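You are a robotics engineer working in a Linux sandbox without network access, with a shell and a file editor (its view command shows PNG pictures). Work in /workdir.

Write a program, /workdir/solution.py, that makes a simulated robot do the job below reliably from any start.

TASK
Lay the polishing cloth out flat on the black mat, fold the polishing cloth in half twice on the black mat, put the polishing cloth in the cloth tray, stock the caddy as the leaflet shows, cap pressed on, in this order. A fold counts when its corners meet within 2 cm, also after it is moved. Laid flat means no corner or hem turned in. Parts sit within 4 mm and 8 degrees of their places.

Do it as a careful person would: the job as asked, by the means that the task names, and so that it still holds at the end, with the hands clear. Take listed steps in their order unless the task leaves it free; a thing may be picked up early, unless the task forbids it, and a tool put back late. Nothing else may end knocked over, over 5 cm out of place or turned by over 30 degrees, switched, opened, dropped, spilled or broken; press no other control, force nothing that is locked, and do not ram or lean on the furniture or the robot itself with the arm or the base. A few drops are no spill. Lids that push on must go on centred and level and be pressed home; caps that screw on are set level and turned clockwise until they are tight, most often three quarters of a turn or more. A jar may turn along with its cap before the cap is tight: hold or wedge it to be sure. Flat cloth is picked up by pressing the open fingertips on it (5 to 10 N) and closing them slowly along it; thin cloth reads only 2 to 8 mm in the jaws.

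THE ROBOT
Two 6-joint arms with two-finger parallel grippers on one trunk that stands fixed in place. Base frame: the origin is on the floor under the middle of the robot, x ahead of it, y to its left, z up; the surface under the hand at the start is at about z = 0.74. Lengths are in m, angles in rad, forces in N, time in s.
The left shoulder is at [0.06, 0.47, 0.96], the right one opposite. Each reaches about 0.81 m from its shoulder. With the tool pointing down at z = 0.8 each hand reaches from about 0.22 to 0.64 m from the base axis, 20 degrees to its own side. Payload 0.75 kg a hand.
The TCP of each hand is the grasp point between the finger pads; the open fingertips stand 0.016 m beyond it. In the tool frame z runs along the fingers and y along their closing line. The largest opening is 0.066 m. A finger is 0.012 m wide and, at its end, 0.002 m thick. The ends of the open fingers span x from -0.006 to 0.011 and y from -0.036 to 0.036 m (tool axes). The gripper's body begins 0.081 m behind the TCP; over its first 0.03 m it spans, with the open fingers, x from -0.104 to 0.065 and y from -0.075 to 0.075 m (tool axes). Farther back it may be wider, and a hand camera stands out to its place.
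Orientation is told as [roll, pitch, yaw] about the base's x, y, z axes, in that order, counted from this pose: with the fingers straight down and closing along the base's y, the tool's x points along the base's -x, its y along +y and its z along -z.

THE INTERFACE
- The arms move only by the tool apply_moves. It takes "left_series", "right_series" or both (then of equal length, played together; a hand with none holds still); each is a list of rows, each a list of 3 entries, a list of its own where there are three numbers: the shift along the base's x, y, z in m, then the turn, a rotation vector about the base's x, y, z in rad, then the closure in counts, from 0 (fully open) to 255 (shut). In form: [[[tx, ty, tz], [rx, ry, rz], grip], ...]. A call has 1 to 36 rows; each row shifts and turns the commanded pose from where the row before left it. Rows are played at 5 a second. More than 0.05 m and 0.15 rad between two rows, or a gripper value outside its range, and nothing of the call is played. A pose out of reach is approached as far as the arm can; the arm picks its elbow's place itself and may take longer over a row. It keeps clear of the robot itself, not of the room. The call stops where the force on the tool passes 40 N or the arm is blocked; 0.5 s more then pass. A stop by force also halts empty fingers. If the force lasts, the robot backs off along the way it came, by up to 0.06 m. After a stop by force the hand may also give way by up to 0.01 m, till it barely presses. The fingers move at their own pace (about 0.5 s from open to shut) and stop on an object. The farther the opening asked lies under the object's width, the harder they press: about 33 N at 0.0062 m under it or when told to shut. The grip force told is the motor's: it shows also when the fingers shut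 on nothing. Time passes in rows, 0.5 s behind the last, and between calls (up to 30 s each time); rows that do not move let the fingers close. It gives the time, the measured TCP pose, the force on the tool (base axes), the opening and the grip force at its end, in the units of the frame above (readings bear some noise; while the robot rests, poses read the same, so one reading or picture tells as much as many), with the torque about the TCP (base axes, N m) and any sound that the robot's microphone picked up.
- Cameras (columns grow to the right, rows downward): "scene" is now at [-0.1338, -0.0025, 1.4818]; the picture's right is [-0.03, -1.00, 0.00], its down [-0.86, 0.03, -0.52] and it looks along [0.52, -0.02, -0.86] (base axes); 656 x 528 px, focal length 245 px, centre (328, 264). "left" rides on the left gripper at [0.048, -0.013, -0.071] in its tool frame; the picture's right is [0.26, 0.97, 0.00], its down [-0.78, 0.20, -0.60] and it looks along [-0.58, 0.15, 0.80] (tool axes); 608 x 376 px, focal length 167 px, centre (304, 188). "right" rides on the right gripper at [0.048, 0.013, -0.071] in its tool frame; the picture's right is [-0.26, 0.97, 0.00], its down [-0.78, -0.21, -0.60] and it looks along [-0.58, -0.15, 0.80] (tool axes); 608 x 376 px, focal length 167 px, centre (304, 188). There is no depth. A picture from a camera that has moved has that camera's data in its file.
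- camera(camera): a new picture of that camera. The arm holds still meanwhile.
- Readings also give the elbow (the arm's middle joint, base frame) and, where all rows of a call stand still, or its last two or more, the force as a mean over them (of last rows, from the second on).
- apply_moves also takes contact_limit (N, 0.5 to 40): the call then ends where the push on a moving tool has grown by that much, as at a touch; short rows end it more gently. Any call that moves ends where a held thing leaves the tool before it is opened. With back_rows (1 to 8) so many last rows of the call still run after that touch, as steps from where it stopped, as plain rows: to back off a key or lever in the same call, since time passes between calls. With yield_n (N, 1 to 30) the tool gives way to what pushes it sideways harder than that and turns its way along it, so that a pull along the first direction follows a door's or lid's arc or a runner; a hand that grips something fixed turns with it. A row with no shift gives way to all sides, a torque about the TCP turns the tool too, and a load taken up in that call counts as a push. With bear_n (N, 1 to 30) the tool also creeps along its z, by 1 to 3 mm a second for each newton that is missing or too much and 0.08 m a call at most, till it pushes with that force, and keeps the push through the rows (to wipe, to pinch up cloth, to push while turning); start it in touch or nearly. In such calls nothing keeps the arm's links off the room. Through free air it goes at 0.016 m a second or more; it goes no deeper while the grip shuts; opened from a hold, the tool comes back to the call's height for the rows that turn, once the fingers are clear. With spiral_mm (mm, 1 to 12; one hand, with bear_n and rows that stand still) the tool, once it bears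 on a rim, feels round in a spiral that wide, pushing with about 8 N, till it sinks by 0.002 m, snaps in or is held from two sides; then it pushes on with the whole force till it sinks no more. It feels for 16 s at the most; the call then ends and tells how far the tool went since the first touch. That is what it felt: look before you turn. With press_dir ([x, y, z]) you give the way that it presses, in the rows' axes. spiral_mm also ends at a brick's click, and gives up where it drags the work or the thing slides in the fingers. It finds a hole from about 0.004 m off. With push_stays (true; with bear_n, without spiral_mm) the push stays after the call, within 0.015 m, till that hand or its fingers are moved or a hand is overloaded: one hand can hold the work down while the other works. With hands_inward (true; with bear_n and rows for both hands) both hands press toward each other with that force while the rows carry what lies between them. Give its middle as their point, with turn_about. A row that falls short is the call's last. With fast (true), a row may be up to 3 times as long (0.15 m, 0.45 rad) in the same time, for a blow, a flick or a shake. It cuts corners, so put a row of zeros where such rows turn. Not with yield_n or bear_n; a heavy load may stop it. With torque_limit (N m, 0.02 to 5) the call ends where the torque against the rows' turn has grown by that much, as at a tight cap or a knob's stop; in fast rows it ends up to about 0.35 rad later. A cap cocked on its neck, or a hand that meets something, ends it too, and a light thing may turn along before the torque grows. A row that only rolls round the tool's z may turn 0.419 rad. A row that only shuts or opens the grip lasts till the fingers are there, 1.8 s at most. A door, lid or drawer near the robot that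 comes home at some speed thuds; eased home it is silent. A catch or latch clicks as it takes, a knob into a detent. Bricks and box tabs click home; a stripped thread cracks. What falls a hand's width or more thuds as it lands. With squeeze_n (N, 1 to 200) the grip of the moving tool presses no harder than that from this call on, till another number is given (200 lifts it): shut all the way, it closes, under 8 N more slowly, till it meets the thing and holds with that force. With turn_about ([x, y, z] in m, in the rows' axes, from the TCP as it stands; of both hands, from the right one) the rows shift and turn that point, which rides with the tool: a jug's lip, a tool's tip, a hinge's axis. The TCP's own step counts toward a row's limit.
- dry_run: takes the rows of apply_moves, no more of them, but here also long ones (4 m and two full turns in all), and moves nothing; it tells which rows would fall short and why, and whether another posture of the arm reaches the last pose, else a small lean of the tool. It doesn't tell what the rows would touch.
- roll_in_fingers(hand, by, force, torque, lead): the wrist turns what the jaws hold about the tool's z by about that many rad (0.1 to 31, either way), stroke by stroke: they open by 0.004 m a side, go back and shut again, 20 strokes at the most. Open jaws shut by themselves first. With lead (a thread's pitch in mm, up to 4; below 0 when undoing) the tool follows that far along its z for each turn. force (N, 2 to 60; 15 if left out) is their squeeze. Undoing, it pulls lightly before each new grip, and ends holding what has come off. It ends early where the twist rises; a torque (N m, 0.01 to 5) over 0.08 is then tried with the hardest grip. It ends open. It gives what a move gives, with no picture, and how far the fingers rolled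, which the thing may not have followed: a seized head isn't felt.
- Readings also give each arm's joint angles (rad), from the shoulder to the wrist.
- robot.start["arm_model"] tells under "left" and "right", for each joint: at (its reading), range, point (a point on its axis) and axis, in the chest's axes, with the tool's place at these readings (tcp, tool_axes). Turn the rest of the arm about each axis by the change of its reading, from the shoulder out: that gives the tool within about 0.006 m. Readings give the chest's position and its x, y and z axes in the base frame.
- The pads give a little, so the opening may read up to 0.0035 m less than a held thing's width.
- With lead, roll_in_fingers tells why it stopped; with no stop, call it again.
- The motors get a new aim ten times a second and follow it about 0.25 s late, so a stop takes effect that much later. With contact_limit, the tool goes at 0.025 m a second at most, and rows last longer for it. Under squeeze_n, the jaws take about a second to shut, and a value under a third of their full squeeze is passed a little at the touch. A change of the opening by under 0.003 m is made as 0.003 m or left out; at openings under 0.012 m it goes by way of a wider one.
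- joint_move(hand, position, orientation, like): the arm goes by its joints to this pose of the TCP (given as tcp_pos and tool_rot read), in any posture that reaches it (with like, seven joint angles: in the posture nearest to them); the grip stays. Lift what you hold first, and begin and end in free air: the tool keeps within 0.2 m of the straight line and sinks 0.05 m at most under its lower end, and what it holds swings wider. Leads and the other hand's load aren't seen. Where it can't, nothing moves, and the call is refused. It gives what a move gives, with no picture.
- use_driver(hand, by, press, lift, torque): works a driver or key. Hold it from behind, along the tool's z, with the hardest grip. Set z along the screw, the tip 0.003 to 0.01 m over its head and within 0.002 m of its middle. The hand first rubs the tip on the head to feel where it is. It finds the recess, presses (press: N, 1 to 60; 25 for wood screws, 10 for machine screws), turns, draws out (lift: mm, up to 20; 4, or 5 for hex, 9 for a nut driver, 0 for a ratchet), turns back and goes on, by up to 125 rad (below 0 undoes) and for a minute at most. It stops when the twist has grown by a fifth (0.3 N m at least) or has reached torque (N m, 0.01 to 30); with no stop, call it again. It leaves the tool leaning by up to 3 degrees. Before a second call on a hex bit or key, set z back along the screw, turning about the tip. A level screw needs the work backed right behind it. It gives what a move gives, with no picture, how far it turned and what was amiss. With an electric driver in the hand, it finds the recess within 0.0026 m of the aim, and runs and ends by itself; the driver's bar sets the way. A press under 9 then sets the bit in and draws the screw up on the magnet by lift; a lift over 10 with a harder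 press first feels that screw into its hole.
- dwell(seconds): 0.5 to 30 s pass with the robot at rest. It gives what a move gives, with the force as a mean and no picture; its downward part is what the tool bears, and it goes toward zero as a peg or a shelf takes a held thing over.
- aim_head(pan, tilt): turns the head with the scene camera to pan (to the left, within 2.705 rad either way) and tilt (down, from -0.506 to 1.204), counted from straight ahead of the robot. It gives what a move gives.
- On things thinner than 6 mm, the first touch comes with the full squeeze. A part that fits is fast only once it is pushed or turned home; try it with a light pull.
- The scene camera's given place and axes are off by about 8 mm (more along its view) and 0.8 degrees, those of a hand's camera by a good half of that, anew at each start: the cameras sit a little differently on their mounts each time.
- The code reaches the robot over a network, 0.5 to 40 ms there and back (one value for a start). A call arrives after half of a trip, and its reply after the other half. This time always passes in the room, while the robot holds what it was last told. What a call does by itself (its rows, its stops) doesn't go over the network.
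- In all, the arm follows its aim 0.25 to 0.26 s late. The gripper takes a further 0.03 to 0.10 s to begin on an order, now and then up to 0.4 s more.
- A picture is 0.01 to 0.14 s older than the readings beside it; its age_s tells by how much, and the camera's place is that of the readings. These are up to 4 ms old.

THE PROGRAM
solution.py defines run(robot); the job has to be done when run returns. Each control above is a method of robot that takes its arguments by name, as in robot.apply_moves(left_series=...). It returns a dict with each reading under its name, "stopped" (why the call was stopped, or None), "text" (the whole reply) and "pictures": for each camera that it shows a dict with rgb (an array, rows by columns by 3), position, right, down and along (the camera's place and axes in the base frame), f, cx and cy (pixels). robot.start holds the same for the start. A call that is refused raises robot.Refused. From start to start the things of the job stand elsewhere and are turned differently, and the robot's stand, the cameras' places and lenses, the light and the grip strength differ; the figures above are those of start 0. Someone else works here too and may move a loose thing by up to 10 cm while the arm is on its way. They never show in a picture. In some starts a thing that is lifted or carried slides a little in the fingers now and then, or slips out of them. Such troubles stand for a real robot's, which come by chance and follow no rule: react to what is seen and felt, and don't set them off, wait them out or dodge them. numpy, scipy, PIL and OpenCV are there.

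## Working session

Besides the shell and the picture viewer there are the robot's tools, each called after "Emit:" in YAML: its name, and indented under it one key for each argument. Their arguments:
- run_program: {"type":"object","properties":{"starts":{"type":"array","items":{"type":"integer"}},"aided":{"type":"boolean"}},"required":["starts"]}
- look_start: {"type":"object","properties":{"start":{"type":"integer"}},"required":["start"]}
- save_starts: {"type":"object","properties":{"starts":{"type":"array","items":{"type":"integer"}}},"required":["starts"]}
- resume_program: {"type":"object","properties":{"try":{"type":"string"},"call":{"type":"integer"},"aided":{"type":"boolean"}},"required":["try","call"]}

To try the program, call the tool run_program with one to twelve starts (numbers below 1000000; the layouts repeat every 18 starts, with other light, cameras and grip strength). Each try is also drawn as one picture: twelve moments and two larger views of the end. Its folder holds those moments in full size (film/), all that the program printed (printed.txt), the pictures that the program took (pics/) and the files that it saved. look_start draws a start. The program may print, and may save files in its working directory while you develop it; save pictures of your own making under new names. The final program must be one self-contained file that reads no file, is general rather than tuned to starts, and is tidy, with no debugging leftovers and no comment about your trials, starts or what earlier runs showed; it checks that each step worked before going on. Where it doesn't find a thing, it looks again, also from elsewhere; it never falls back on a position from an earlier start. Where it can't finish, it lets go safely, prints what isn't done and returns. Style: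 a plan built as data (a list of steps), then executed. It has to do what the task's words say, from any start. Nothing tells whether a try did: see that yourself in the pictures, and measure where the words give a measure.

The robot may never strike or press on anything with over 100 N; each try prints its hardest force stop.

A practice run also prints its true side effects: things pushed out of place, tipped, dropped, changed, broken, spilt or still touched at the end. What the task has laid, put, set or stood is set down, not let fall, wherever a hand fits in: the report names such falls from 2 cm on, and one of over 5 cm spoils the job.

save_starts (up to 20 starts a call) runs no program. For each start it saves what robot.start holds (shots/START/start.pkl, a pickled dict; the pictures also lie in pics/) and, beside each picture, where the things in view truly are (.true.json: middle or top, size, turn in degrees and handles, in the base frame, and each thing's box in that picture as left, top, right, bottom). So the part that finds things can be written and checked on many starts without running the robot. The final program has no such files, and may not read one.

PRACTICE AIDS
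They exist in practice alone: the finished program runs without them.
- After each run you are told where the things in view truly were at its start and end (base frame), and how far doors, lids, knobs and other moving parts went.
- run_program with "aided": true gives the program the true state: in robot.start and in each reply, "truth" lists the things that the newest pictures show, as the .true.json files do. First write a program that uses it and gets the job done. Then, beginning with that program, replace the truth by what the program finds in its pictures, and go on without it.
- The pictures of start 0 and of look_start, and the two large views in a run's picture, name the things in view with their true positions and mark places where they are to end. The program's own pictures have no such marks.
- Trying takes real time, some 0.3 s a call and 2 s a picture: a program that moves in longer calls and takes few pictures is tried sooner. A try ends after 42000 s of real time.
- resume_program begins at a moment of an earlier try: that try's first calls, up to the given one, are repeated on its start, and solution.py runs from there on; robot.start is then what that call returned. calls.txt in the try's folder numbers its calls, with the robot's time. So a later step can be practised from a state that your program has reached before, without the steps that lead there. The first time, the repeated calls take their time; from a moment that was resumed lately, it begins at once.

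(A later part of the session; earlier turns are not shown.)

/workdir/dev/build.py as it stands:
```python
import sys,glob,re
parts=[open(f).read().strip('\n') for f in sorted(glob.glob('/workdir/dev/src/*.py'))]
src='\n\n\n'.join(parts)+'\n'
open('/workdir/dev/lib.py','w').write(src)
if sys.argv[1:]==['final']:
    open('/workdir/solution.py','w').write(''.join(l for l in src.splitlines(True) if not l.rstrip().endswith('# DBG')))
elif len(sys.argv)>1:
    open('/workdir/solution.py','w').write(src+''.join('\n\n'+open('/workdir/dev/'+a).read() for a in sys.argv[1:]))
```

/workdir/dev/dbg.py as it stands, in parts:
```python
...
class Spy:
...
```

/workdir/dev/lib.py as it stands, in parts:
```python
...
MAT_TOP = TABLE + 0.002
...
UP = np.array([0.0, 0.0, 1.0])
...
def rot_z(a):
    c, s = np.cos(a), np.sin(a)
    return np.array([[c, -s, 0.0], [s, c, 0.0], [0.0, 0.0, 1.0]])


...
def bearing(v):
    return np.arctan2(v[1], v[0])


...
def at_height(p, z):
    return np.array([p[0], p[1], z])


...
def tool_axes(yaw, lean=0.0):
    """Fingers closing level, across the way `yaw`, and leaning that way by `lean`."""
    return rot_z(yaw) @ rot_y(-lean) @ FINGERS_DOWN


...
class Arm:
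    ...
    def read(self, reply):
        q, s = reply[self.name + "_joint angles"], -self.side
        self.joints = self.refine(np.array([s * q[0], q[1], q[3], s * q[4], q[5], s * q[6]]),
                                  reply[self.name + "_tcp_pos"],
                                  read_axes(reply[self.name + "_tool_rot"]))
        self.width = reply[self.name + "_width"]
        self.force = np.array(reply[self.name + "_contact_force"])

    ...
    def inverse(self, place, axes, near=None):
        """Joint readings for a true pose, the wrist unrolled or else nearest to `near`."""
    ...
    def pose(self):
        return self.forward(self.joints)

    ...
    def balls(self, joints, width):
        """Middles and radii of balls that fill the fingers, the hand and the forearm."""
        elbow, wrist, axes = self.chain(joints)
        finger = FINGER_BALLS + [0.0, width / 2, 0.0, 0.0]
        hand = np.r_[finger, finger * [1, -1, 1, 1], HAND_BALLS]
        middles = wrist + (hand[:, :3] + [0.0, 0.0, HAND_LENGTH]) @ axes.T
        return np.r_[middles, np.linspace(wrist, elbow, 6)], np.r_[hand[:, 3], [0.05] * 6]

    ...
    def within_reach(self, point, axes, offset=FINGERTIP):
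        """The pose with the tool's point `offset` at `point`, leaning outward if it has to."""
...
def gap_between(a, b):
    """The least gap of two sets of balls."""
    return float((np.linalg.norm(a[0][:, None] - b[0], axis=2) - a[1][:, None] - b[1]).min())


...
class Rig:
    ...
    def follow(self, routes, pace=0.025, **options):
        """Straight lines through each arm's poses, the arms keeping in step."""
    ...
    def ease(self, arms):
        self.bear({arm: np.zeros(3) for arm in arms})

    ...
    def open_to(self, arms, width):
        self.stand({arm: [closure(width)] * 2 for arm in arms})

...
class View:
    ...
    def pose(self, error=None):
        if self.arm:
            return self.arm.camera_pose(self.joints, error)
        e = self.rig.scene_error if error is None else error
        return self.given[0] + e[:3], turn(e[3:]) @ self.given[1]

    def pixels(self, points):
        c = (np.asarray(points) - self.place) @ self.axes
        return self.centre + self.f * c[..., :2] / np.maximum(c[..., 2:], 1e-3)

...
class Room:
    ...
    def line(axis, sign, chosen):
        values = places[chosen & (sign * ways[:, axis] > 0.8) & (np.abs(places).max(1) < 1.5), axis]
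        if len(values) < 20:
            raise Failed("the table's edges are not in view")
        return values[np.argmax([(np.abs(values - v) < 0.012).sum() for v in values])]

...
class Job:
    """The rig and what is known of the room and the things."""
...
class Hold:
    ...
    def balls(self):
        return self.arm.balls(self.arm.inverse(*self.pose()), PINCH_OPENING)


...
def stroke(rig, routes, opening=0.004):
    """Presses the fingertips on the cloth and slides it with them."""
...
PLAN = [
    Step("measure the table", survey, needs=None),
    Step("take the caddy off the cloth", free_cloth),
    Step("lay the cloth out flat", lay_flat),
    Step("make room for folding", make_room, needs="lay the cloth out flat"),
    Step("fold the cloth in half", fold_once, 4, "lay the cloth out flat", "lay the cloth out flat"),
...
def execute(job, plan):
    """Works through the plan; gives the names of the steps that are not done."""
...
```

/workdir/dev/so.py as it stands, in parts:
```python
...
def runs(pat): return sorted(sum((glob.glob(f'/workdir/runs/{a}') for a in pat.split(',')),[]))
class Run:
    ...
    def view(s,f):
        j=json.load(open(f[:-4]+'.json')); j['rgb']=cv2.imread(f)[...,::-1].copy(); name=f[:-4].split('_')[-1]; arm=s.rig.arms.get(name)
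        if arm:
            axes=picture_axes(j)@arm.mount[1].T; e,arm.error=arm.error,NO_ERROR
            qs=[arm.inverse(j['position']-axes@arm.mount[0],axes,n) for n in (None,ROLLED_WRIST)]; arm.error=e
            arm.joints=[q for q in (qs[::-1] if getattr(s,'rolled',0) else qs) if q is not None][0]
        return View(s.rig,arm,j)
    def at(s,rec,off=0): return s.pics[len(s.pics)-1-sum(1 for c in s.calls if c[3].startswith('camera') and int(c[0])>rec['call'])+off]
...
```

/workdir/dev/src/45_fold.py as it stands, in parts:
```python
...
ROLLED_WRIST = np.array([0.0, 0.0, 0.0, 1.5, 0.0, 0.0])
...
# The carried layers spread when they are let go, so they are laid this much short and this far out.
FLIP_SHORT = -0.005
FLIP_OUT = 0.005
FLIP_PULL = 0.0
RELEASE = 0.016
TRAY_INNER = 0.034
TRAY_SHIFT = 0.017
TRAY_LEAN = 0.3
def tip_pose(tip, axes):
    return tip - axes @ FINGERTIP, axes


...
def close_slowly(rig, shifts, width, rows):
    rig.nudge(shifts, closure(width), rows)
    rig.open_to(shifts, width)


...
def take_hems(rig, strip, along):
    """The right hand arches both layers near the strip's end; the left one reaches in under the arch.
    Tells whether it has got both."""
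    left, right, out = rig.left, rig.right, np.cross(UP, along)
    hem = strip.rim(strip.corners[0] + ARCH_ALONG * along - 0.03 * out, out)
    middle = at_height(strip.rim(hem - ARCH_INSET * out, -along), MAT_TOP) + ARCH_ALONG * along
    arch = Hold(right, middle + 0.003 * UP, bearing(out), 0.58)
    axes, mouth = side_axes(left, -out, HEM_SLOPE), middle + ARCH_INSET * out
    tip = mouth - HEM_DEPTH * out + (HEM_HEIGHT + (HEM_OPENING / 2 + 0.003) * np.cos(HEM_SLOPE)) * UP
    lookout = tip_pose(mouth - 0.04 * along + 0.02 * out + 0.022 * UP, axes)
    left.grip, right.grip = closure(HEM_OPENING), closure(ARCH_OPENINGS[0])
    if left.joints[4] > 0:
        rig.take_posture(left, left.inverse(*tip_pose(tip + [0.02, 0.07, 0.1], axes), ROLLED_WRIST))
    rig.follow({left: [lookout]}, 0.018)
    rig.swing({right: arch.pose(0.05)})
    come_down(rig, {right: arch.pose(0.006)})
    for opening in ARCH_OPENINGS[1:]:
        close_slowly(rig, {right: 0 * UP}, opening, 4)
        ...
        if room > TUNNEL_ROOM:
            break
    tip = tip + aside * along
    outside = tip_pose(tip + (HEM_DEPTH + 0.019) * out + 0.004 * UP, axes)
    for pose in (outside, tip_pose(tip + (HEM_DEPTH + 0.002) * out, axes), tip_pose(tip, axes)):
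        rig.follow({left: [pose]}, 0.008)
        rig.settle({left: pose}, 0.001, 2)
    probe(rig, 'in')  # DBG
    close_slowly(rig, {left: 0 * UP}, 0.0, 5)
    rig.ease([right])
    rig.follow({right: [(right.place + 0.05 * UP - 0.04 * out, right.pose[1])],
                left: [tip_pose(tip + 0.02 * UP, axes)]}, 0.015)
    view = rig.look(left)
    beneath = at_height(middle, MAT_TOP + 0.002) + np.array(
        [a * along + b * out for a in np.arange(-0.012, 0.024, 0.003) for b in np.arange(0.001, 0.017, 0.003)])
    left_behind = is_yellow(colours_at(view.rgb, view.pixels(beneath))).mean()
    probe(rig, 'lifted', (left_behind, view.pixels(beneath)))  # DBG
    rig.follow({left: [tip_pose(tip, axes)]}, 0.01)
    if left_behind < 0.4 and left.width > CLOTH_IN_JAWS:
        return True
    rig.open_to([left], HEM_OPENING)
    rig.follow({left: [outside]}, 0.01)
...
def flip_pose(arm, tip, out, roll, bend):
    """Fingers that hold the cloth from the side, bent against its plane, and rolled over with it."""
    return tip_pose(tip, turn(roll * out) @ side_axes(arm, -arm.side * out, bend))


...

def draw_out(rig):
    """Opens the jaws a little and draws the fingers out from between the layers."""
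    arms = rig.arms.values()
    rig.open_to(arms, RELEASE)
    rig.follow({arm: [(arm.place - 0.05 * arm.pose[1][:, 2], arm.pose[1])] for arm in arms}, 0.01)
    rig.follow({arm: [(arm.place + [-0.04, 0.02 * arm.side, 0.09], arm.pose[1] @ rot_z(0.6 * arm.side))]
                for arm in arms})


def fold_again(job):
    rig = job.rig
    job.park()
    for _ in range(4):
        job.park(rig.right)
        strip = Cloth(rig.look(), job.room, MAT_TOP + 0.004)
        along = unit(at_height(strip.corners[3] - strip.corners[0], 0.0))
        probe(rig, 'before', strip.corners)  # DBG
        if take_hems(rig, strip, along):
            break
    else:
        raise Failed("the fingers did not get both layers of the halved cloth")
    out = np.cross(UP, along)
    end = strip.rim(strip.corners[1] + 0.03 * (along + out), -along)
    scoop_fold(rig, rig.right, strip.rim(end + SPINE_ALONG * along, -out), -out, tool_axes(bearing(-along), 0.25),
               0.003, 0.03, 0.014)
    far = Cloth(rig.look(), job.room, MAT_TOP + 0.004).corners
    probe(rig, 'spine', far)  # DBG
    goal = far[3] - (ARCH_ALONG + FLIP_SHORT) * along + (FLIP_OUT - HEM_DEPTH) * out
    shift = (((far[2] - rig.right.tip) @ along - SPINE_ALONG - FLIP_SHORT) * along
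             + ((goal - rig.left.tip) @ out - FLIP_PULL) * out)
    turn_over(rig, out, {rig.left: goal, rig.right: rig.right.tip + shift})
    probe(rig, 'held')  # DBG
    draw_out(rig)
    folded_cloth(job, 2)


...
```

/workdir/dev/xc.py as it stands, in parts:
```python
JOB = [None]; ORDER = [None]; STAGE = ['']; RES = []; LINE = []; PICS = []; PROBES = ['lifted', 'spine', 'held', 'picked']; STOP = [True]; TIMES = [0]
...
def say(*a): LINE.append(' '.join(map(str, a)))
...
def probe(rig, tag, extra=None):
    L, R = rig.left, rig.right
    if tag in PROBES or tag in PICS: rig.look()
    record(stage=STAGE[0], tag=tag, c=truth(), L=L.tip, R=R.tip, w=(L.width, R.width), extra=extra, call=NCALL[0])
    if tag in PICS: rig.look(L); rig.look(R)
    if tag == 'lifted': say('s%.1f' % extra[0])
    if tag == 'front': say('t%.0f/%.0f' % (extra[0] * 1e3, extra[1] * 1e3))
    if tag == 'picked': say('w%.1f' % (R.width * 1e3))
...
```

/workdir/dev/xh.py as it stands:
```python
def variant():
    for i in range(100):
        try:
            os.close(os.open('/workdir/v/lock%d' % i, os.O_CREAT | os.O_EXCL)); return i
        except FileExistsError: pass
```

View /workdir/v/a.png

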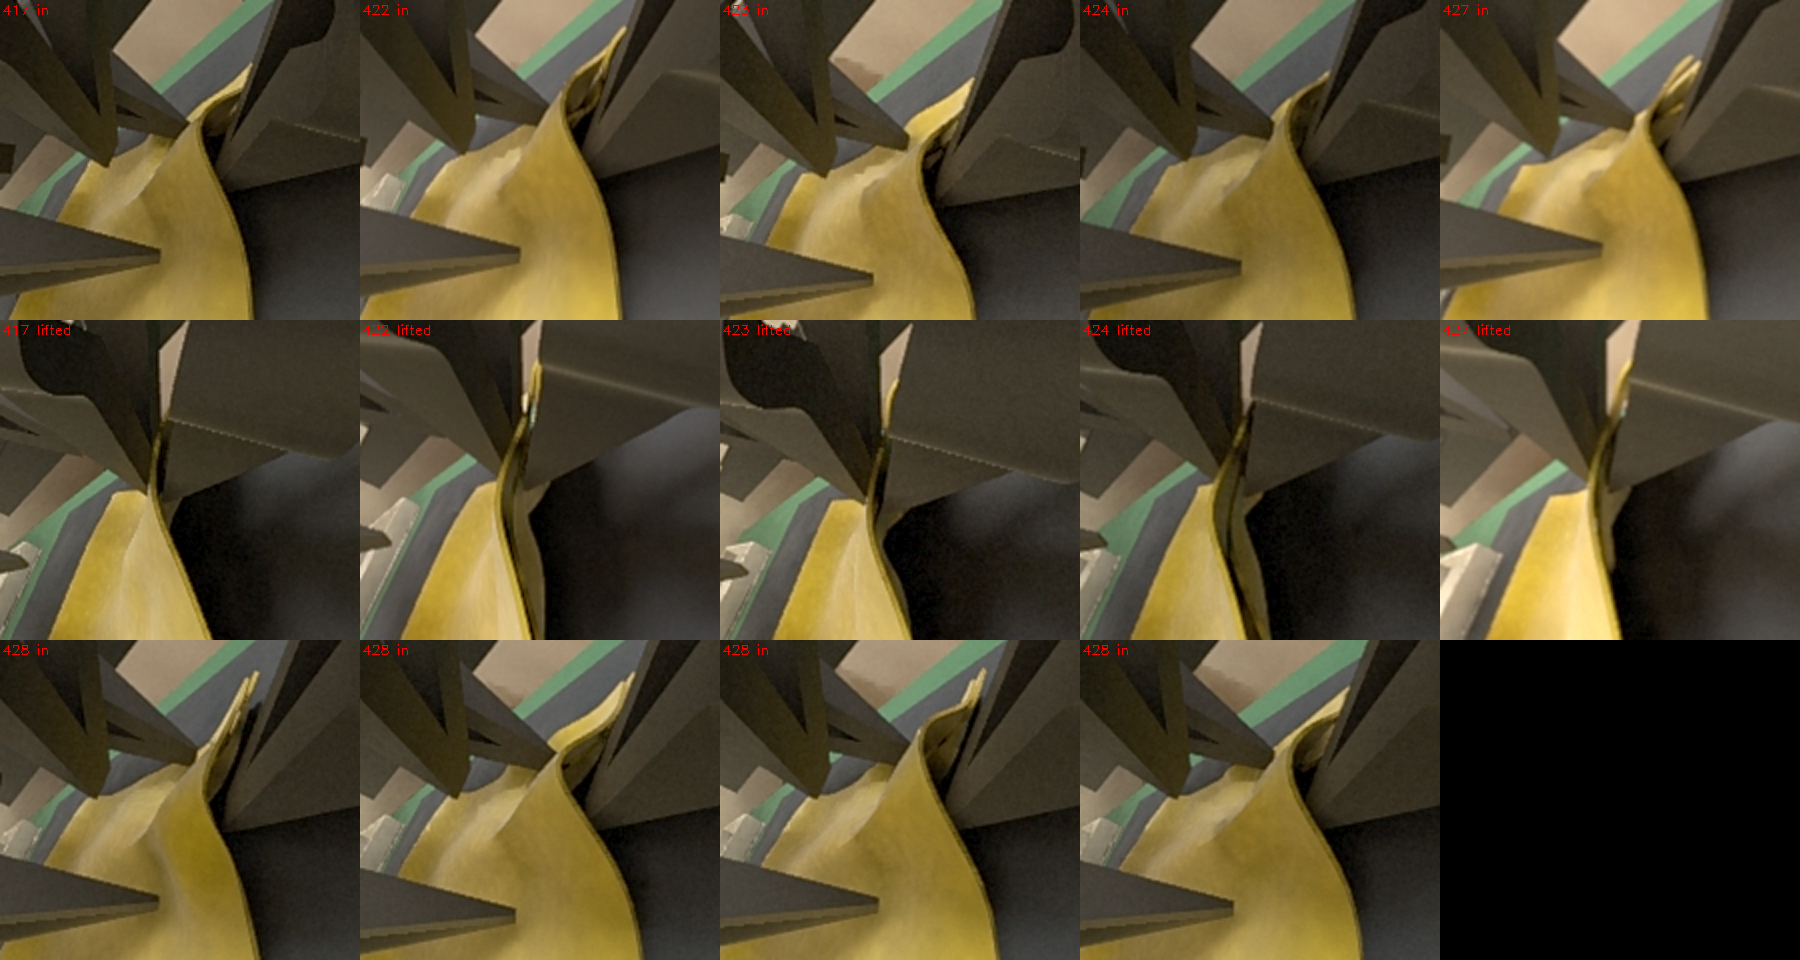

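```bash
cd /workdir; cat > dev/r9.py <<'E'
from so import *
ims=[]
for r in runs(sys.argv[1]):
    R=Run(r); R.rolled=1
    for k,x in enumerate(R.res):
        if x['tag']=='in' and len(ims)<10:
            f=R.res[k-1]; aside,room,mouth,along=f['extra']; out=np.cross(UP,along); v=R.view(R.at(x,1))
            o,z=np.meshgrid(np.arange(-0.05,0.025,0.0002),np.arange(0.05,-0.008,-0.0002))
            P=mouth+((x['L']-mouth)@along)*along+o[...,None]*out+z[...,None]*UP
            px=v.pixels(P.reshape(-1,3)).reshape(*o.shape,2).astype(np.float32)
            im=cv2.remap(v.rgb[...,::-1].copy(),px[...,0],px[...,1],cv2.INTER_CUBIC); im=(255*(im/255)**.6).astype(np.uint8)
            for t in range(0,80,10): cv2.line(im,(5*t,245),(5*t,255),(0,0,255),1+(t==50))
            for t in range(0,50,10): cv2.line(im,(245,250-5*t),(255,250-5*t),(0,0,255),1)
            cv2.putText(im,r[-3:],(2,12),0,.4,(0,0,255),1); ims.append(im)
while len(ims)%5: ims.append(im*0)
cv2.imwrite('/workdir/v/a.png',np.vstack([np.hstack(ims[i:i+5]) for i in range(0,len(ims),5)]))
E
python3 dev/r9.py '107_*417,107_*42[2347],107_*428'
```

```text
(no output)
```

View /workdir/v/a.png

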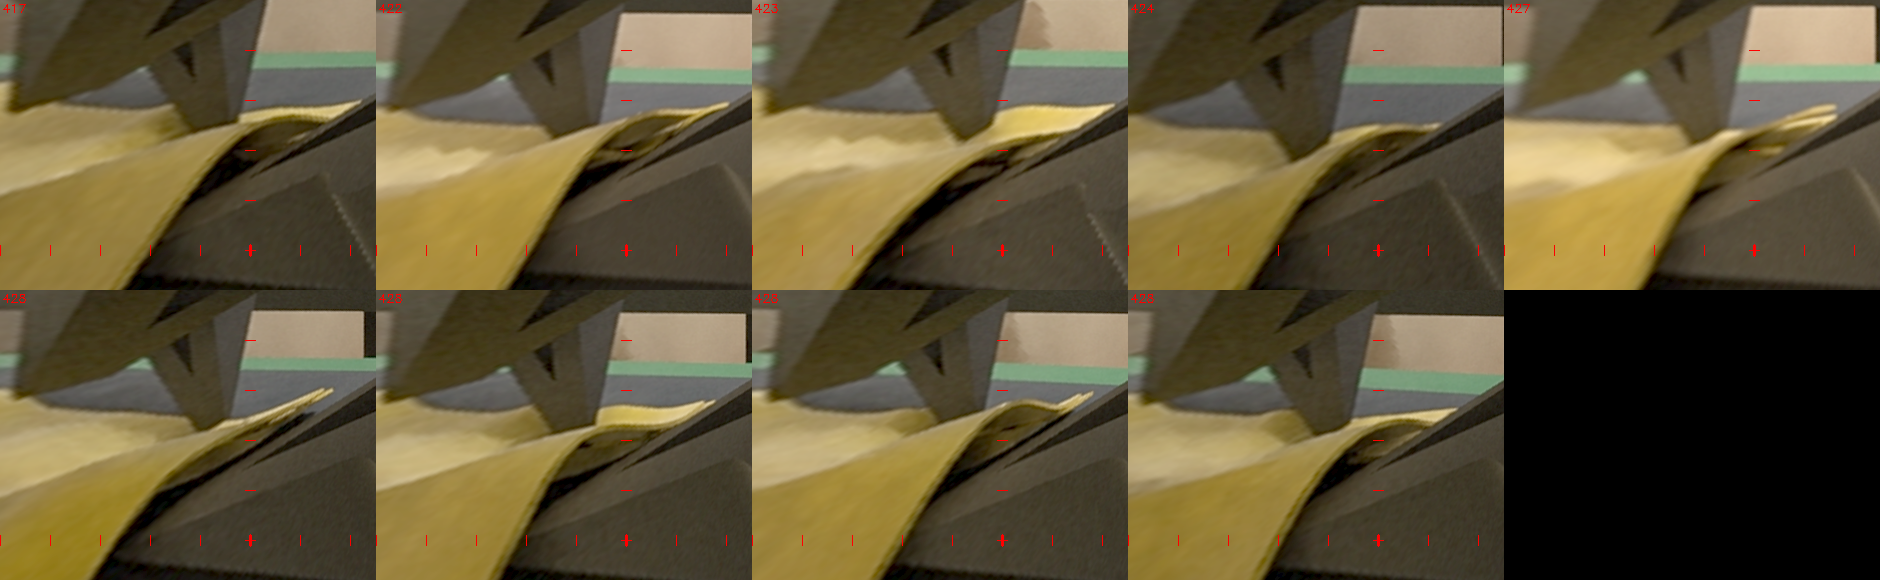

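```bash
cd /workdir; python3 - <<'E'
p='dev/src/45_fold.py'; s=open(p).read()
s=s.replace('''    close_slowly(rig, {left: 0 * UP}, 0.0, 5)
    rig.ease([right])
    rig.follow({right: [(right.place + 0.05 * UP - 0.04 * out, right.pose[1])],
                left: [tip_pose(tip + 0.02 * UP, axes)]}, 0.015)
''','''    rig.ease([right])
    rig.follow({right: [(right.place + 0.05 * UP - 0.04 * out, right.pose[1])]}, 0.015)
    close_slowly(rig, {left: 0 * UP}, 0.0, 5)
    rig.follow({left: [tip_pose(tip + 0.02 * UP, axes)]}, 0.015)
''').replace("mouth - 0.04 * along","mouth - 0.028 * along")
a=s.index('def draw_out'); b=s.index('def fold_again')
s=s[:a]+'''def draw_out(rig, arm):
    """Opens the jaws a little and draws the fingers out from between the layers."""
    rig.open_to([arm], RELEASE)
    place, axes = arm.place - 0.05 * arm.pose[1][:, 2], arm.pose[1]
    rig.follow({arm: [(place, axes)]}, 0.01)
    rig.follow({arm: [(place + [-0.04, 0.02 * arm.side, 0.09], axes @ rot_z(0.6 * arm.side))]})


def smooth_out(rig, out):
    """The right hand strokes the top layer's slack away from the hems, which the left hand holds."""
    start, axes = at_height(rig.left.tip, MAT_TOP + 0.008), tool_axes(bearing(out), 0.58)
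    stroke(rig, {rig.right: [tip_pose(start - gone * out, axes) for gone in SMOOTHING]})
    rig.follow({rig.right: [(rig.right.place + 0.04 * UP - 0.04 * out, axes)]})


'''+s[b:]
s=s.replace('''    draw_out(rig)
''','''    draw_out(rig, rig.right)
    smooth_out(rig, out)
    probe(rig, 'smooth')  # DBG
    draw_out(rig, rig.left)
''').replace("RELEASE = 0.016\n","RELEASE = 0.016\nSMOOTHING = 0.085, 0.118\n").replace("FLIP_SHORT = -0.005","FLIP_SHORT = -0.011").replace("FLIP_OUT = 0.005","FLIP_OUT = 0.003")
open(p,'w').write(s)
E
cat > dev/x46.py <<'E'
VARS = [dict(), dict(SMOOTHING=(0.075, 0.125))]
def main(robot):
    V = variant() % len(VARS); globals().update(VARS[V]); say('V%d' % V); PICS.extend(['held', 'smooth']); STOP[0] = True
    try:
        job = JOB[0] = Job(Spy(robot)); undone = execute(job, PLAN[:8]); say(undone)
    except SystemError: pass
    finally: print(' | '.join(LINE))
E
python3 dev/build.py dbg.py xh.py xc.py x46.py; rm -f v/lock*
cat > dev/q9.py <<'E'
from so import *
for r in runs('107_*'):
    R=Run(r); x=[q for q in R.res if q['tag']=='held']
    if not x: continue
    x=x[0]; out=np.array([0,1.,0]); arm=R.rig.right; L=R.rig.left
    p0=flip_pose(arm,x['R'],out,np.pi,-0.8); pl,ax=p0[0]-0.05*p0[1][:,2],p0[1]
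    p1=(pl+[-0.04,-0.02,0.09],ax@rot_z(-0.6)); q1=arm.inverse(*p1)
    axes=tool_axes(np.pi/2,0.58); st=at_height(x['L'],MAT_TOP+0.008)-0.075*out
    p2=arm.within_reach(st+0.08*UP,axes); q2=arm.inverse(*p2); q3=arm.inverse(*tip_pose(st,axes)); q4=arm.inverse(*tip_pose(st-.05*out,axes))
    ql=L.inverse(*flip_pose(L,x['L'],out,3.0,-0.75),ROLLED_WRIST)
    g=min(gap_between(arm.balls(q,.016),L.balls(ql,0)) for q in list(np.linspace(q1,q2,8))+[q3]) if ql is not None else None
    print(r[-3:],q1,q2,q3[2],q4 is not None,g, min(arm.balls(q,.016)[0][:,2].min() for q in np.linspace(q1,q2,8)))
E
python3 dev/q9.py
```

```text
415 [ 0.351  0.626  1.397  0.965  1.027 -0.589] [ 0.511  0.938  0.899  0.653  1.089 -1.165] 0.9111791579375106 True 0.0698039585795624 0.8344563252179719
417 [ 0.386  0.596  1.452  0.929  0.986 -0.669] [ 0.56   0.879  1.014  0.613  1.013 -1.239] 1.0257690462005529 True 0.0698969953009842 0.8344563252179719
418 [ 0.4    0.601  1.448  0.867  0.959 -0.608] [ 0.555  0.918  0.943  0.542  1.027 -1.174] 0.9563762153891057 True 0.07000553933529635 0.8344563252179719
421 [ 0.404  0.626  1.405  0.864  0.982 -0.696] [ 0.582  0.916  0.943  0.547  1.024 -1.258] 0.9547489518380745 True 0.0701358290164166 0.8344563252179719
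422 [ 0.436  0.618  1.42   0.806  0.957 -0.651] [ 0.606  0.923  0.933  0.479  1.017 -1.207] 0.9458190737550242 True 0.0705330837664356 0.8344563252179719
423 [ 0.404  0.594  1.455  0.88   0.965 -0.676] [ 0.579  0.875  1.022  0.566  0.99  -1.246] 1.0337155896293955 True 0.06976892110297694 0.8344563252179719
424 [ 0.391  0.59   1.465  0.932  0.977 -0.751] [ 0.559  0.888  0.995  0.611  1.019 -1.312] 1.0064448930714007 True 0.07014025962183512 0.8344563252179721
425 [ 0.388  0.65   1.362  0.837  1.041 -0.686] [ 0.56   0.963  0.853  0.523  1.11  -1.249] 0.8674810876415402 True 0.07067222871747306 0.8344563252179719
426 [ 0.389  0.624  1.401  0.895  0.974 -0.609] [ 0.551  0.922  0.929  0.582  1.03  -1.188] 0.943978970610057 True 0.06987810102492742 0.8344563252179719
427 [ 0.433  0.595  1.46   0.816  0.945 -0.624] [ 0.601  0.911  0.959  0.484  1.009 -1.174] 0.9747295721448392 True 0.06977224606732946 0.8344563252179719
```

Emit:
run_program:
  starts: [428,417,427,424,429,430,433,435,438,439,440,441]
  aided: true

```text
start 428: the program ran to its end; ended at 338 s after 250 calls; force stops 0; side effects: none; picture: runs/108_start428/film.png
truly, at the start (base frame, m): polishing cloth middle [0.339, 0.299, 0.74], its own corners [[0.195, 0.463, 0.726], [0.191, 0.161, 0.712], [0.479, 0.142, 0.745], [0.492, 0.444, 0.741]], 100% lying open; black mat top [0.455, -0.05, 0.742], turned -90.0 degrees; cloth tray top [0.373, -0.397, 0.744], turned -94.0 degrees; cleaning caddy middle [0.558, 0.228, 0.757], turned 66.0 degrees; dropper bottle middle [0.442, -0.601, 0.78], turned -68.0 degrees; dust blower middle [0.59, -0.461, 0.797], turned 141.0 degrees; swab tube middle [0.623, -0.374, 0.78], turned 97.0 degrees; dropper cap middle [0.529, -0.528, 0.75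], turned -117.0 degrees; cloth tray middle [0.373, -0.397, 0.752], turned -94.0 degrees
truly, at the end (base frame, m): polishing cloth middle [0.365, -0.394, 0.749], its own corners [[0.436, -0.321, 0.749], [0.423, -0.309, 0.745], [0.427, -0.314, 0.747], [0.433, -0.319, 0.749]], 26% lying open; black mat top [0.455, -0.05, 0.742], turned -90.0 degrees; cloth tray top [0.373, -0.397, 0.744], turned -94.0 degrees; cleaning caddy middle [0.559, 0.273, 0.756], turned 66.0 degrees; dropper bottle middle [0.442, -0.601, 0.78], turned -68.0 degrees; dust blower middle [0.59, -0.461, 0.797], turned 141.0 degrees; swab tube middle [0.623, -0.374, 0.78], turned 97.0 degrees; dropper cap middle [0.529, -0.528, 0.75], turned -117.0 degrees; cloth tray middle [0.373, -0.397, 0.752], turned -94.0 degrees
V0 | flat4 | turn@153 5,3 | t1/8 | s0.0 | f2@226 x 2 2 8 y 1 4 0 W9 | w2.9 | tray@250 x 4 10 13 y -5 -10 -12 W18 | []

start 417: the program ran to its end; ended at 326 s after 232 calls; force stops 0; side effects: none; picture: runs/108_start417/film.png
truly, at the start (base frame, m): polishing cloth middle [0.396, 0.272, 0.743], its own corners [[0.224, 0.409, 0.741], [0.261, 0.109, 0.743], [0.56, 0.15, 0.751], [0.527, 0.436, 0.741]], 100% lying open; black mat top [0.455, -0.05, 0.742], turned -90.0 degrees; cloth tray top [0.388, -0.415, 0.744], turned -90.0 degrees; cleaning caddy middle [0.555, 0.283, 0.756], turned -100.0 degrees; dropper bottle middle [0.709, -0.347, 0.78], turned -117.0 degrees; dust blower middle [0.411, -0.589, 0.797], turned 131.0 degrees; swab tube middle [0.656, -0.523, 0.78], turned -160.0 degrees; dropper cap middle [0.55, -0.29, 0.75], turned 29.0 degrees; cloth tray middle [0.388, -0.415, 0.752], turned -90.0 degrees
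truly, at the end (base frame, m): polishing cloth middle [0.391, -0.423, 0.751], its own corners [[0.485, -0.374, 0.75], [0.471, -0.37, 0.745], [0.476, -0.377, 0.747], [0.481, -0.369, 0.748]], 26% lying open; black mat top [0.455, -0.05, 0.742], turned -90.0 degrees; cloth tray top [0.388, -0.415, 0.744], turned -90.0 degrees; cleaning caddy middle [0.555, 0.283, 0.756], turned -100.0 degrees; dropper bottle middle [0.709, -0.347, 0.78], turned -117.0 degrees; dust blower middle [0.411, -0.589, 0.797], turned 131.0 degrees; swab tube middle [0.656, -0.523, 0.78], turned -160.0 degrees; dropper cap middle [0.55, -0.29, 0.75], turned 29.0 degrees; cloth tray middle [0.388, -0.415, 0.752], turned -90.0 degrees
V1 | flat4 | turn@132 4,4 | t0/8 | s0.0 | f2@208 x 3 0 9 y 0 11 4 W12 | w3.3 | tray@232 x 5 10 14 y -7 1 -4 W15 | []

start 427: the program ran to its end; ended at 388 s after 288 calls; force stops 0; side effects: none; picture: runs/108_start427/film.png
truly, at the start (base frame, m): polishing cloth middle [0.355, 0.367, 0.74], its own corners [[0.24, 0.557, 0.741], [0.191, 0.264, 0.702], [0.462, 0.185, 0.742], [0.533, 0.479, 0.741]], 100% lying open; black mat top [0.455, -0.05, 0.742], turned -90.0 degrees; cloth tray top [0.408, -0.308, 0.745], turned 87.0 degrees; cleaning caddy middle [0.537, 0.284, 0.756], turned -101.0 degrees; dropper bottle middle [0.512, -0.464, 0.78], turned 158.0 degrees; dust blower middle [0.656, -0.552, 0.797], turned 6.0 degrees; swab tube middle [0.441, -0.505, 0.78], turned -87.0 degrees; dropper cap middle [0.684, -0.435, 0.75], turned 91.0 degrees; cloth tray middle [0.408, -0.308, 0.753], turned 87.0 degrees
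truly, at the end (base frame, m): polishing cloth middle [0.409, -0.029, 0.744], its own corners [[0.247, 0.02, 0.743], [0.545, 0.059, 0.743], [0.549, 0.06, 0.745], [0.251, 0.022, 0.744]], 53% lying open; black mat top [0.455, -0.05, 0.742], turned -90.0 degrees; cloth tray top [0.408, -0.308, 0.745], turned 87.0 degrees; cleaning caddy middle [0.576, 0.272, 0.756], turned -102.0 degrees; dropper bottle middle [0.512, -0.464, 0.78], turned 158.0 degrees; dust blower middle [0.656, -0.552, 0.797], turned 6.0 degrees; swab tube middle [0.441, -0.505, 0.78], turned -87.0 degrees; dropper cap middle [0.684, -0.435, 0.75], turned 91.0 degrees; cloth tray middle [0.408, -0.308, 0.753], turned 87.0 degrees
Could not fold the cloth in half again: the fingers did not get both layers of the halved cloth.
V1 | flat4 | turn@151 5,5 | t-2/7 | s0.9 | t1/10 | s0.9 | t0/9 | s0.9 | t-2/7 | s1.0 | FAIL@283 | f2 x 4 -293 -297 y 1 -42 -44 W305

start 424: the program ran to its end; ended at 310 s after 225 calls; force stops 0; side effects: none; picture: runs/108_start424/film.png
truly, at the start (base frame, m): polishing cloth middle [0.418, 0.292, 0.743], its own corners [[0.298, 0.476, 0.741], [0.238, 0.181, 0.741], [0.534, 0.117, 0.744], [0.588, 0.389, 0.744]], 100% lying open; black mat top [0.455, -0.05, 0.742], turned -90.0 degrees; cloth tray top [0.408, -0.408, 0.744], turned -95.0 degrees; cleaning caddy middle [0.598, 0.298, 0.756], turned 126.0 degrees; dropper bottle middle [0.617, -0.411, 0.78], turned 164.0 degrees; dust blower middle [0.481, -0.591, 0.797], turned -20.0 degrees; swab tube middle [0.666, -0.576, 0.78], turned 98.0 degrees; dropper cap middle [0.685, -0.323, 0.75], turned 83.0 degrees; cloth tray middle [0.408, -0.408, 0.752], turned -95.0 degrees
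truly, at the end (base frame, m): polishing cloth middle [0.408, -0.405, 0.749], its own corners [[0.472, -0.338, 0.754], [0.489, -0.36, 0.745], [0.477, -0.325, 0.745], [0.49, -0.33, 0.745]], 28% lying open; black mat top [0.455, -0.05, 0.742], turned -90.0 degrees; cloth tray top [0.408, -0.408, 0.744], turned -95.0 degrees; cleaning caddy middle [0.598, 0.298, 0.756], turned 126.0 degrees; dropper bottle middle [0.617, -0.411, 0.78], turned 164.0 degrees; dust blower middle [0.481, -0.591, 0.797], turned -20.0 degrees; swab tube middle [0.666, -0.576, 0.78], turned 98.0 degrees; dropper cap middle [0.685, -0.323, 0.75], turned 83.0 degrees; cloth tray middle [0.408, -0.408, 0.752], turned -95.0 degrees
V1 | flat3 | turn@119 15,37 | t-5/3 | t-6/3 | t-6/2 | s0.0 | f2@198 x -19 -12 -26 y 34 37 26 W39 | w3.5 | tray@225 x -12 1 -17 y 35 30 22 W37 | []

start 429: the program ran to its end; ended at 329 s after 236 calls; force stops 0; side effects: none; picture: runs/108_start429/film.png
truly, at the start (base frame, m): polishing cloth middle [0.346, 0.282, 0.74], its own corners [[0.213, 0.46, 0.741], [0.192, 0.161, 0.704], [0.47, 0.111, 0.744], [0.513, 0.411, 0.741]], 100% lying open; black mat top [0.455, -0.05, 0.742], turned -90.0 degrees; cloth tray top [0.393, -0.436, 0.744], turned -88.0 degrees; cleaning caddy middle [0.597, 0.25, 0.756], turned 102.0 degrees; dropper bottle middle [0.652, -0.333, 0.78], turned -154.0 degrees; dust blower middle [0.711, -0.5, 0.797], turned -66.0 degrees; swab tube middle [0.629, -0.405, 0.78], turned 26.0 degrees; dropper cap middle [0.553, -0.335, 0.75], turned 77.0 degrees; cloth tray middle [0.393, -0.436, 0.752], turned -88.0 degrees
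truly, at the end (base frame, m): polishing cloth middle [0.392, -0.442, 0.751], its own corners [[0.48, -0.385, 0.751], [0.456, -0.363, 0.745], [0.471, -0.385, 0.746], [0.474, -0.383, 0.747]], 26% lying open; black mat top [0.455, -0.05, 0.742], turned -90.0 degrees; cloth tray top [0.393, -0.436, 0.744], turned -88.0 degrees; cleaning caddy middle [0.597, 0.25, 0.756], turned 102.0 degrees; dropper bottle middle [0.652, -0.333, 0.78], turned -154.0 degrees; dust blower middle [0.711, -0.5, 0.797], turned -66.0 degrees; swab tube middle [0.629, -0.405, 0.78], turned 26.0 degrees; dropper cap middle [0.553, -0.335, 0.75], turned 77.0 degrees; cloth tray middle [0.393, -0.436, 0.752], turned -88.0 degrees
V0 | flat4 | turn@140 8,6 | t-1/10 | s0.0 | f2@212 x 6 5 16 y 1 6 -1 W18 | w7.8 | tray@236 x 15 18 24 y -22 -20 -22 W33 | []

start 430: the program ran to its end; ended at 326 s after 231 calls; force stops 0; side effects: none; picture: runs/108_start430/film.png
truly, at the start (base frame, m): polishing cloth middle [0.349, 0.298, 0.741], its own corners [[0.213, 0.473, 0.741], [0.188, 0.173, 0.714], [0.477, 0.131, 0.744], [0.514, 0.428, 0.741]], 100% lying open; black mat top [0.455, -0.05, 0.742], turned -90.0 degrees; cloth tray top [0.378, -0.414, 0.744], turned -90.0 degrees; cleaning caddy middle [0.566, 0.367, 0.756], turned -122.0 degrees; dropper bottle middle [0.564, -0.343, 0.78], turned -120.0 degrees; dust blower middle [0.555, -0.435, 0.797], turned -102.0 degrees; swab tube middle [0.662, -0.397, 0.78], turned -64.0 degrees; dropper cap middle [0.672, -0.5, 0.75], turned 95.0 degrees; cloth tray middle [0.378, -0.414, 0.752], turned -90.0 degrees
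truly, at the end (base frame, m): polishing cloth middle [0.382, -0.426, 0.752], its own corners [[0.471, -0.371, 0.748], [0.444, -0.35, 0.745], [0.449, -0.351, 0.747], [0.462, -0.365, 0.748]], 26% lying open; black mat top [0.455, -0.05, 0.742], turned -90.0 degrees; cloth tray top [0.378, -0.414, 0.744], turned -90.0 degrees; cleaning caddy middle [0.566, 0.367, 0.756], turned -122.0 degrees; dropper bottle middle [0.564, -0.343, 0.78], turned -120.0 degrees; dust blower middle [0.555, -0.435, 0.797], turned -102.0 degrees; swab tube middle [0.662, -0.397, 0.78], turned -64.0 degrees; dropper cap middle [0.672, -0.5, 0.75], turned 95.0 degrees; cloth tray middle [0.378, -0.414, 0.752], turned -90.0 degrees
V0 | flat4 | turn@132 4,4 | t-3/7 | s0.0 | f2@208 x 3 14 21 y 3 -6 -8 W23 | w3.0 | tray@231 x 5 18 27 y -1 -15 -21 W34 | []

start 433: the program ran to its end; ended at 344 s after 258 calls; force stops 0; side effects: none; picture: runs/108_start433/film.png
truly, at the start (base frame, m): polishing cloth middle [0.363, 0.262, 0.742], its own corners [[0.219, 0.43, 0.741], [0.197, 0.129, 0.738], [0.5, 0.102, 0.744], [0.522, 0.401, 0.741]], 100% lying open; black mat top [0.455, -0.05, 0.742], turned -90.0 degrees; cloth tray top [0.397, -0.404, 0.744], turned -90.0 degrees; cleaning caddy middle [0.551, 0.267, 0.756], turned -114.0 degrees; dropper bottle middle [0.555, -0.472, 0.78], turned 18.0 degrees; dust blower middle [0.697, -0.512, 0.797], turned 58.0 degrees; swab tube middle [0.541, -0.601, 0.78], turned 134.0 degrees; dropper cap middle [0.569, -0.357, 0.75], turned -67.0 degrees; cloth tray middle [0.397, -0.404, 0.752], turned -90.0 degrees
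truly, at the end (base frame, m): polishing cloth middle [0.394, -0.416, 0.749], its own corners [[0.468, -0.342, 0.75], [0.467, -0.349, 0.745], [0.468, -0.35, 0.747], [0.467, -0.343, 0.748]], 27% lying open; black mat top [0.455, -0.05, 0.742], turned -90.0 degrees; cloth tray top [0.397, -0.404, 0.744], turned -90.0 degrees; cleaning caddy middle [0.551, 0.267, 0.756], turned -114.0 degrees; dropper bottle middle [0.555, -0.472, 0.78], turned 18.0 degrees; dust blower middle [0.697, -0.512, 0.797], turned 58.0 degrees; swab tube middle [0.541, -0.601, 0.78], turned 134.0 degrees; dropper cap middle [0.569, -0.357, 0.75], turned -67.0 degrees; cloth tray middle [0.397, -0.404, 0.752], turned -90.0 degrees
V1 | flat4 | turn@128 2,1 | t-1/7 | s0.9 | t-1/8 | s0.0 | f2@234 x 0 -2 6 y 1 7 1 W10 | w3.6 | tray@258 x 1 0 1 y -1 6 7 W9 | []

start 435: the program ran to its end; ended at 315 s after 230 calls; force stops 0; side effects: none; picture: runs/108_start435/film.png
truly, at the start (base frame, m): polishing cloth middle [0.396, 0.272, 0.743], its own corners [[0.224, 0.409, 0.741], [0.261, 0.109, 0.743], [0.56, 0.15, 0.751], [0.527, 0.436, 0.741]], 100% lying open; black mat top [0.455, -0.05, 0.742], turned -90.0 degrees; cloth tray top [0.388, -0.415, 0.744], turned -90.0 degrees; cleaning caddy middle [0.555, 0.283, 0.756], turned -100.0 degrees; dropper bottle middle [0.709, -0.347, 0.78], turned -117.0 degrees; dust blower middle [0.411, -0.589, 0.797], turned 131.0 degrees; swab tube middle [0.656, -0.523, 0.78], turned -160.0 degrees; dropper cap middle [0.55, -0.29, 0.75], turned 29.0 degrees; cloth tray middle [0.388, -0.415, 0.752], turned -90.0 degrees
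truly, at the end (base frame, m): polishing cloth middle [0.39, -0.426, 0.751], its own corners [[0.467, -0.349, 0.75], [0.457, -0.359, 0.745], [0.46, -0.359, 0.746], [0.47, -0.36, 0.748]], 25% lying open; black mat top [0.455, -0.05, 0.742], turned -90.0 degrees; cloth tray top [0.388, -0.415, 0.744], turned -90.0 degrees; cleaning caddy middle [0.555, 0.283, 0.756], turned -100.0 degrees; dropper bottle middle [0.709, -0.347, 0.78], turned -117.0 degrees; dust blower middle [0.411, -0.589, 0.797], turned 131.0 degrees; swab tube middle [0.656, -0.523, 0.78], turned -160.0 degrees; dropper cap middle [0.55, -0.29, 0.75], turned 29.0 degrees; cloth tray middle [0.388, -0.415, 0.752], turned -90.0 degrees
V0 | flat4 | turn@133 4,3 | t-4/7 | s0.0 | f2@206 x 2 10 20 y 1 1 -5 W21 | w3.6 | tray@230 x 3 13 10 y 0 -1 10 W15 | []

start 438: the program ran to its end; ended at 326 s after 223 calls; force stops 1, the hardest at 40 N; side effects: none; picture: runs/108_start438/film.png
truly, at the start (base frame, m): polishing cloth middle [0.333, 0.284, 0.739], its own corners [[0.195, 0.444, 0.712], [0.194, 0.141, 0.707], [0.476, 0.131, 0.744], [0.481, 0.433, 0.741]], 100% lying open; black mat top [0.455, -0.05, 0.742], turned -90.0 degrees; cloth tray top [0.365, -0.395, 0.744], turned -90.0 degrees; cleaning caddy middle [0.591, 0.314, 0.756], turned 40.0 degrees; dropper bottle middle [0.611, -0.399, 0.78], turned -141.0 degrees; dust blower middle [0.501, -0.579, 0.797], turned -57.0 degrees; swab tube middle [0.602, -0.299, 0.78], turned -66.0 degrees; cloth tray middle [0.365, -0.395, 0.752], turned -90.0 degrees
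truly, at the end (base frame, m): polishing cloth middle [0.35, -0.401, 0.75], its own corners [[0.433, -0.333, 0.745], [0.397, -0.317, 0.745], [0.405, -0.318, 0.748], [0.423, -0.324, 0.746]], 27% lying open; black mat top [0.455, -0.05, 0.742], turned -90.0 degrees; cloth tray top [0.365, -0.395, 0.744], turned -90.0 degrees; cleaning caddy middle [0.591, 0.314, 0.756], turned 40.0 degrees; dropper bottle middle [0.611, -0.399, 0.78], turned -141.0 degrees; dust blower middle [0.501, -0.579, 0.797], turned -57.0 degrees; swab tube middle [0.602, -0.299, 0.78], turned -66.0 degrees; dropper cap middle [0.647, -0.464, 0.75], turned -48.0 degrees; cloth tray middle [0.365, -0.395, 0.752], turned -90.0 degrees
   [call 47 stopped: stopped in row 20 (left hand): the force on the tool passed its limit at 40 N (the readings are from after the stop); the commanded pose is now the me]
Laying the cloth out again: a hand struck something
V1 | flat4 | turn@127 7,6 | t-4/9 | s0.0 | f2@198 x 7 23 34 y 0 -2 -13 W36 | w3.0 | tray@223 x 8 26 36 y -1 -7 -16 W39 | []

start 439: the program ran to its end; ended at 323 s after 232 calls; force stops 0; side effects: none; picture: runs/108_start439/film.png
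truly, at the start (base frame, m): polishing cloth middle [0.383, 0.274, 0.742], its own corners [[0.263, 0.46, 0.741], [0.201, 0.164, 0.74], [0.495, 0.096, 0.744], [0.547, 0.388, 0.775]], 100% lying open; black mat top [0.455, -0.05, 0.742], turned -90.0 degrees; cloth tray top [0.373, -0.416, 0.744], turned -93.0 degrees; cleaning caddy middle [0.571, 0.316, 0.756], turned 100.0 degrees; dropper bottle middle [0.59, -0.338, 0.78], turned 133.0 degrees; dust blower middle [0.572, -0.589, 0.797], turned -32.0 degrees; swab tube middle [0.599, -0.509, 0.78], turned -102.0 degrees; dropper cap middle [0.652, -0.345, 0.75], turned -81.0 degrees; cloth tray middle [0.373, -0.416, 0.752], turned -93.0 degrees
truly, at the end (base frame, m): polishing cloth middle [0.363, -0.417, 0.749], its own corners [[0.432, -0.336, 0.75], [0.424, -0.34, 0.745], [0.427, -0.341, 0.746], [0.43, -0.34, 0.748]], 26% lying open; black mat top [0.455, -0.05, 0.742], turned -90.0 degrees; cloth tray top [0.373, -0.416, 0.744], turned -93.0 degrees; cleaning caddy middle [0.571, 0.316, 0.756], turned 100.0 degrees; dropper bottle middle [0.59, -0.338, 0.78], turned 133.0 degrees; dust blower middle [0.572, -0.589, 0.797], turned -32.0 degrees; swab tube middle [0.599, -0.509, 0.78], turned -102.0 degrees; dropper cap middle [0.652, -0.345, 0.75], turned -81.0 degrees; cloth tray middle [0.373, -0.416, 0.752], turned -93.0 degrees
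V0 | flat4 | turn@130 3,3 | t-5/7 | s0.0 | f2@206 x 3 3 6 y 0 8 9 W12 | w3.1 | tray@232 x 3 6 8 y -1 0 4 W10 | []

start 440: the program ran to its end; ended at 318 s after 227 calls; force stops 0; side effects: none; picture: runs/108_start440/film.png
truly, at the start (base frame, m): polishing cloth middle [0.363, 0.347, 0.741], its own corners [[0.224, 0.52, 0.741], [0.193, 0.219, 0.736], [0.493, 0.181, 0.742], [0.525, 0.482, 0.741]], 100% lying open; black mat top [0.455, -0.05, 0.742], turned -90.0 degrees; cloth tray top [0.375, -0.396, 0.744], turned -87.0 degrees; cleaning caddy middle [0.609, 0.339, 0.756], turned 52.0 degrees; dropper bottle middle [0.566, -0.418, 0.78], turned 56.0 degrees; dust blower middle [0.505, -0.565, 0.797], turned -72.0 degrees; swab tube middle [0.727, -0.376, 0.78], turned 8.0 degrees; dropper cap middle [0.556, -0.346, 0.75], turned 36.0 degrees; cloth tray middle [0.375, -0.396, 0.752], turned -87.0 degrees
truly, at the end (base frame, m): polishing cloth middle [0.367, -0.395, 0.75], its own corners [[0.443, -0.321, 0.749], [0.424, -0.319, 0.745], [0.432, -0.321, 0.747], [0.436, -0.318, 0.748]], 25% lying open; black mat top [0.455, -0.05, 0.742], turned -90.0 degrees; cloth tray top [0.375, -0.396, 0.744], turned -87.0 degrees; cleaning caddy middle [0.609, 0.339, 0.756], turned 52.0 degrees; dropper bottle middle [0.566, -0.418, 0.78], turned 56.0 degrees; dust blower middle [0.505, -0.565, 0.797], turned -72.0 degrees; swab tube middle [0.727, -0.376, 0.78], turned 8.0 degrees; dropper cap middle [0.556, -0.346, 0.75], turned 36.0 degrees; cloth tray middle [0.375, -0.396, 0.752], turned -87.0 degrees
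V0 | flat4 | turn@131 7,8 | t0/10 | s0.0 | f2@202 x 6 4 14 y 1 14 6 W16 | w3.0 | tray@227 x 8 12 19 y -2 1 -2 W20 | []

start 441: the program ran to its end; ended at 392 s after 276 calls; force stops 0; side effects: none; picture: runs/108_start441/film.png
truly, at the start (base frame, m): polishing cloth middle [0.35, 0.335, 0.74], its own corners [[0.223, 0.517, 0.741], [0.19, 0.22, 0.706], [0.468, 0.161, 0.743], [0.521, 0.458, 0.741]], 100% lying open; black mat top [0.455, -0.05, 0.742], turned -90.0 degrees; cloth tray top [0.394, -0.402, 0.744], turned -95.0 degrees; cleaning caddy middle [0.578, 0.24, 0.756], turned -138.0 degrees; dropper bottle middle [0.579, -0.333, 0.78], turned -178.0 degrees; dust blower middle [0.579, -0.467, 0.797], turned 62.0 degrees; swab tube middle [0.652, -0.556, 0.78], turned -134.0 degrees; dropper cap middle [0.582, -0.547, 0.75], turned -125.0 degrees; cloth tray middle [0.394, -0.402, 0.752], turned -95.0 degrees
truly, at the end (base frame, m): polishing cloth middle [0.391, -0.413, 0.75], its own corners [[0.476, -0.354, 0.75], [0.471, -0.355, 0.745], [0.474, -0.357, 0.747], [0.472, -0.355, 0.748]], 26% lying open; black mat top [0.455, -0.05, 0.742], turned -90.0 degrees; cloth tray top [0.394, -0.402, 0.744], turned -95.0 degrees; cleaning caddy middle [0.579, 0.26, 0.756], turned -138.0 degrees; dropper bottle middle [0.579, -0.333, 0.78], turned -178.0 degrees; dust blower middle [0.579, -0.467, 0.797], turned 62.0 degrees; swab tube middle [0.652, -0.556, 0.78], turned -134.0 degrees; dropper cap middle [0.582, -0.547, 0.75], turned -125.0 degrees; cloth tray middle [0.394, -0.402, 0.752], turned -95.0 degrees
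V1 | flat5 | turn@180 5,4 | t-1/9 | s0.0 | f2@255 x 2 0 8 y -2 3 0 W9 | w7.6 | tray@276 x 3 1 5 y -2 0 1 W7 | []
```

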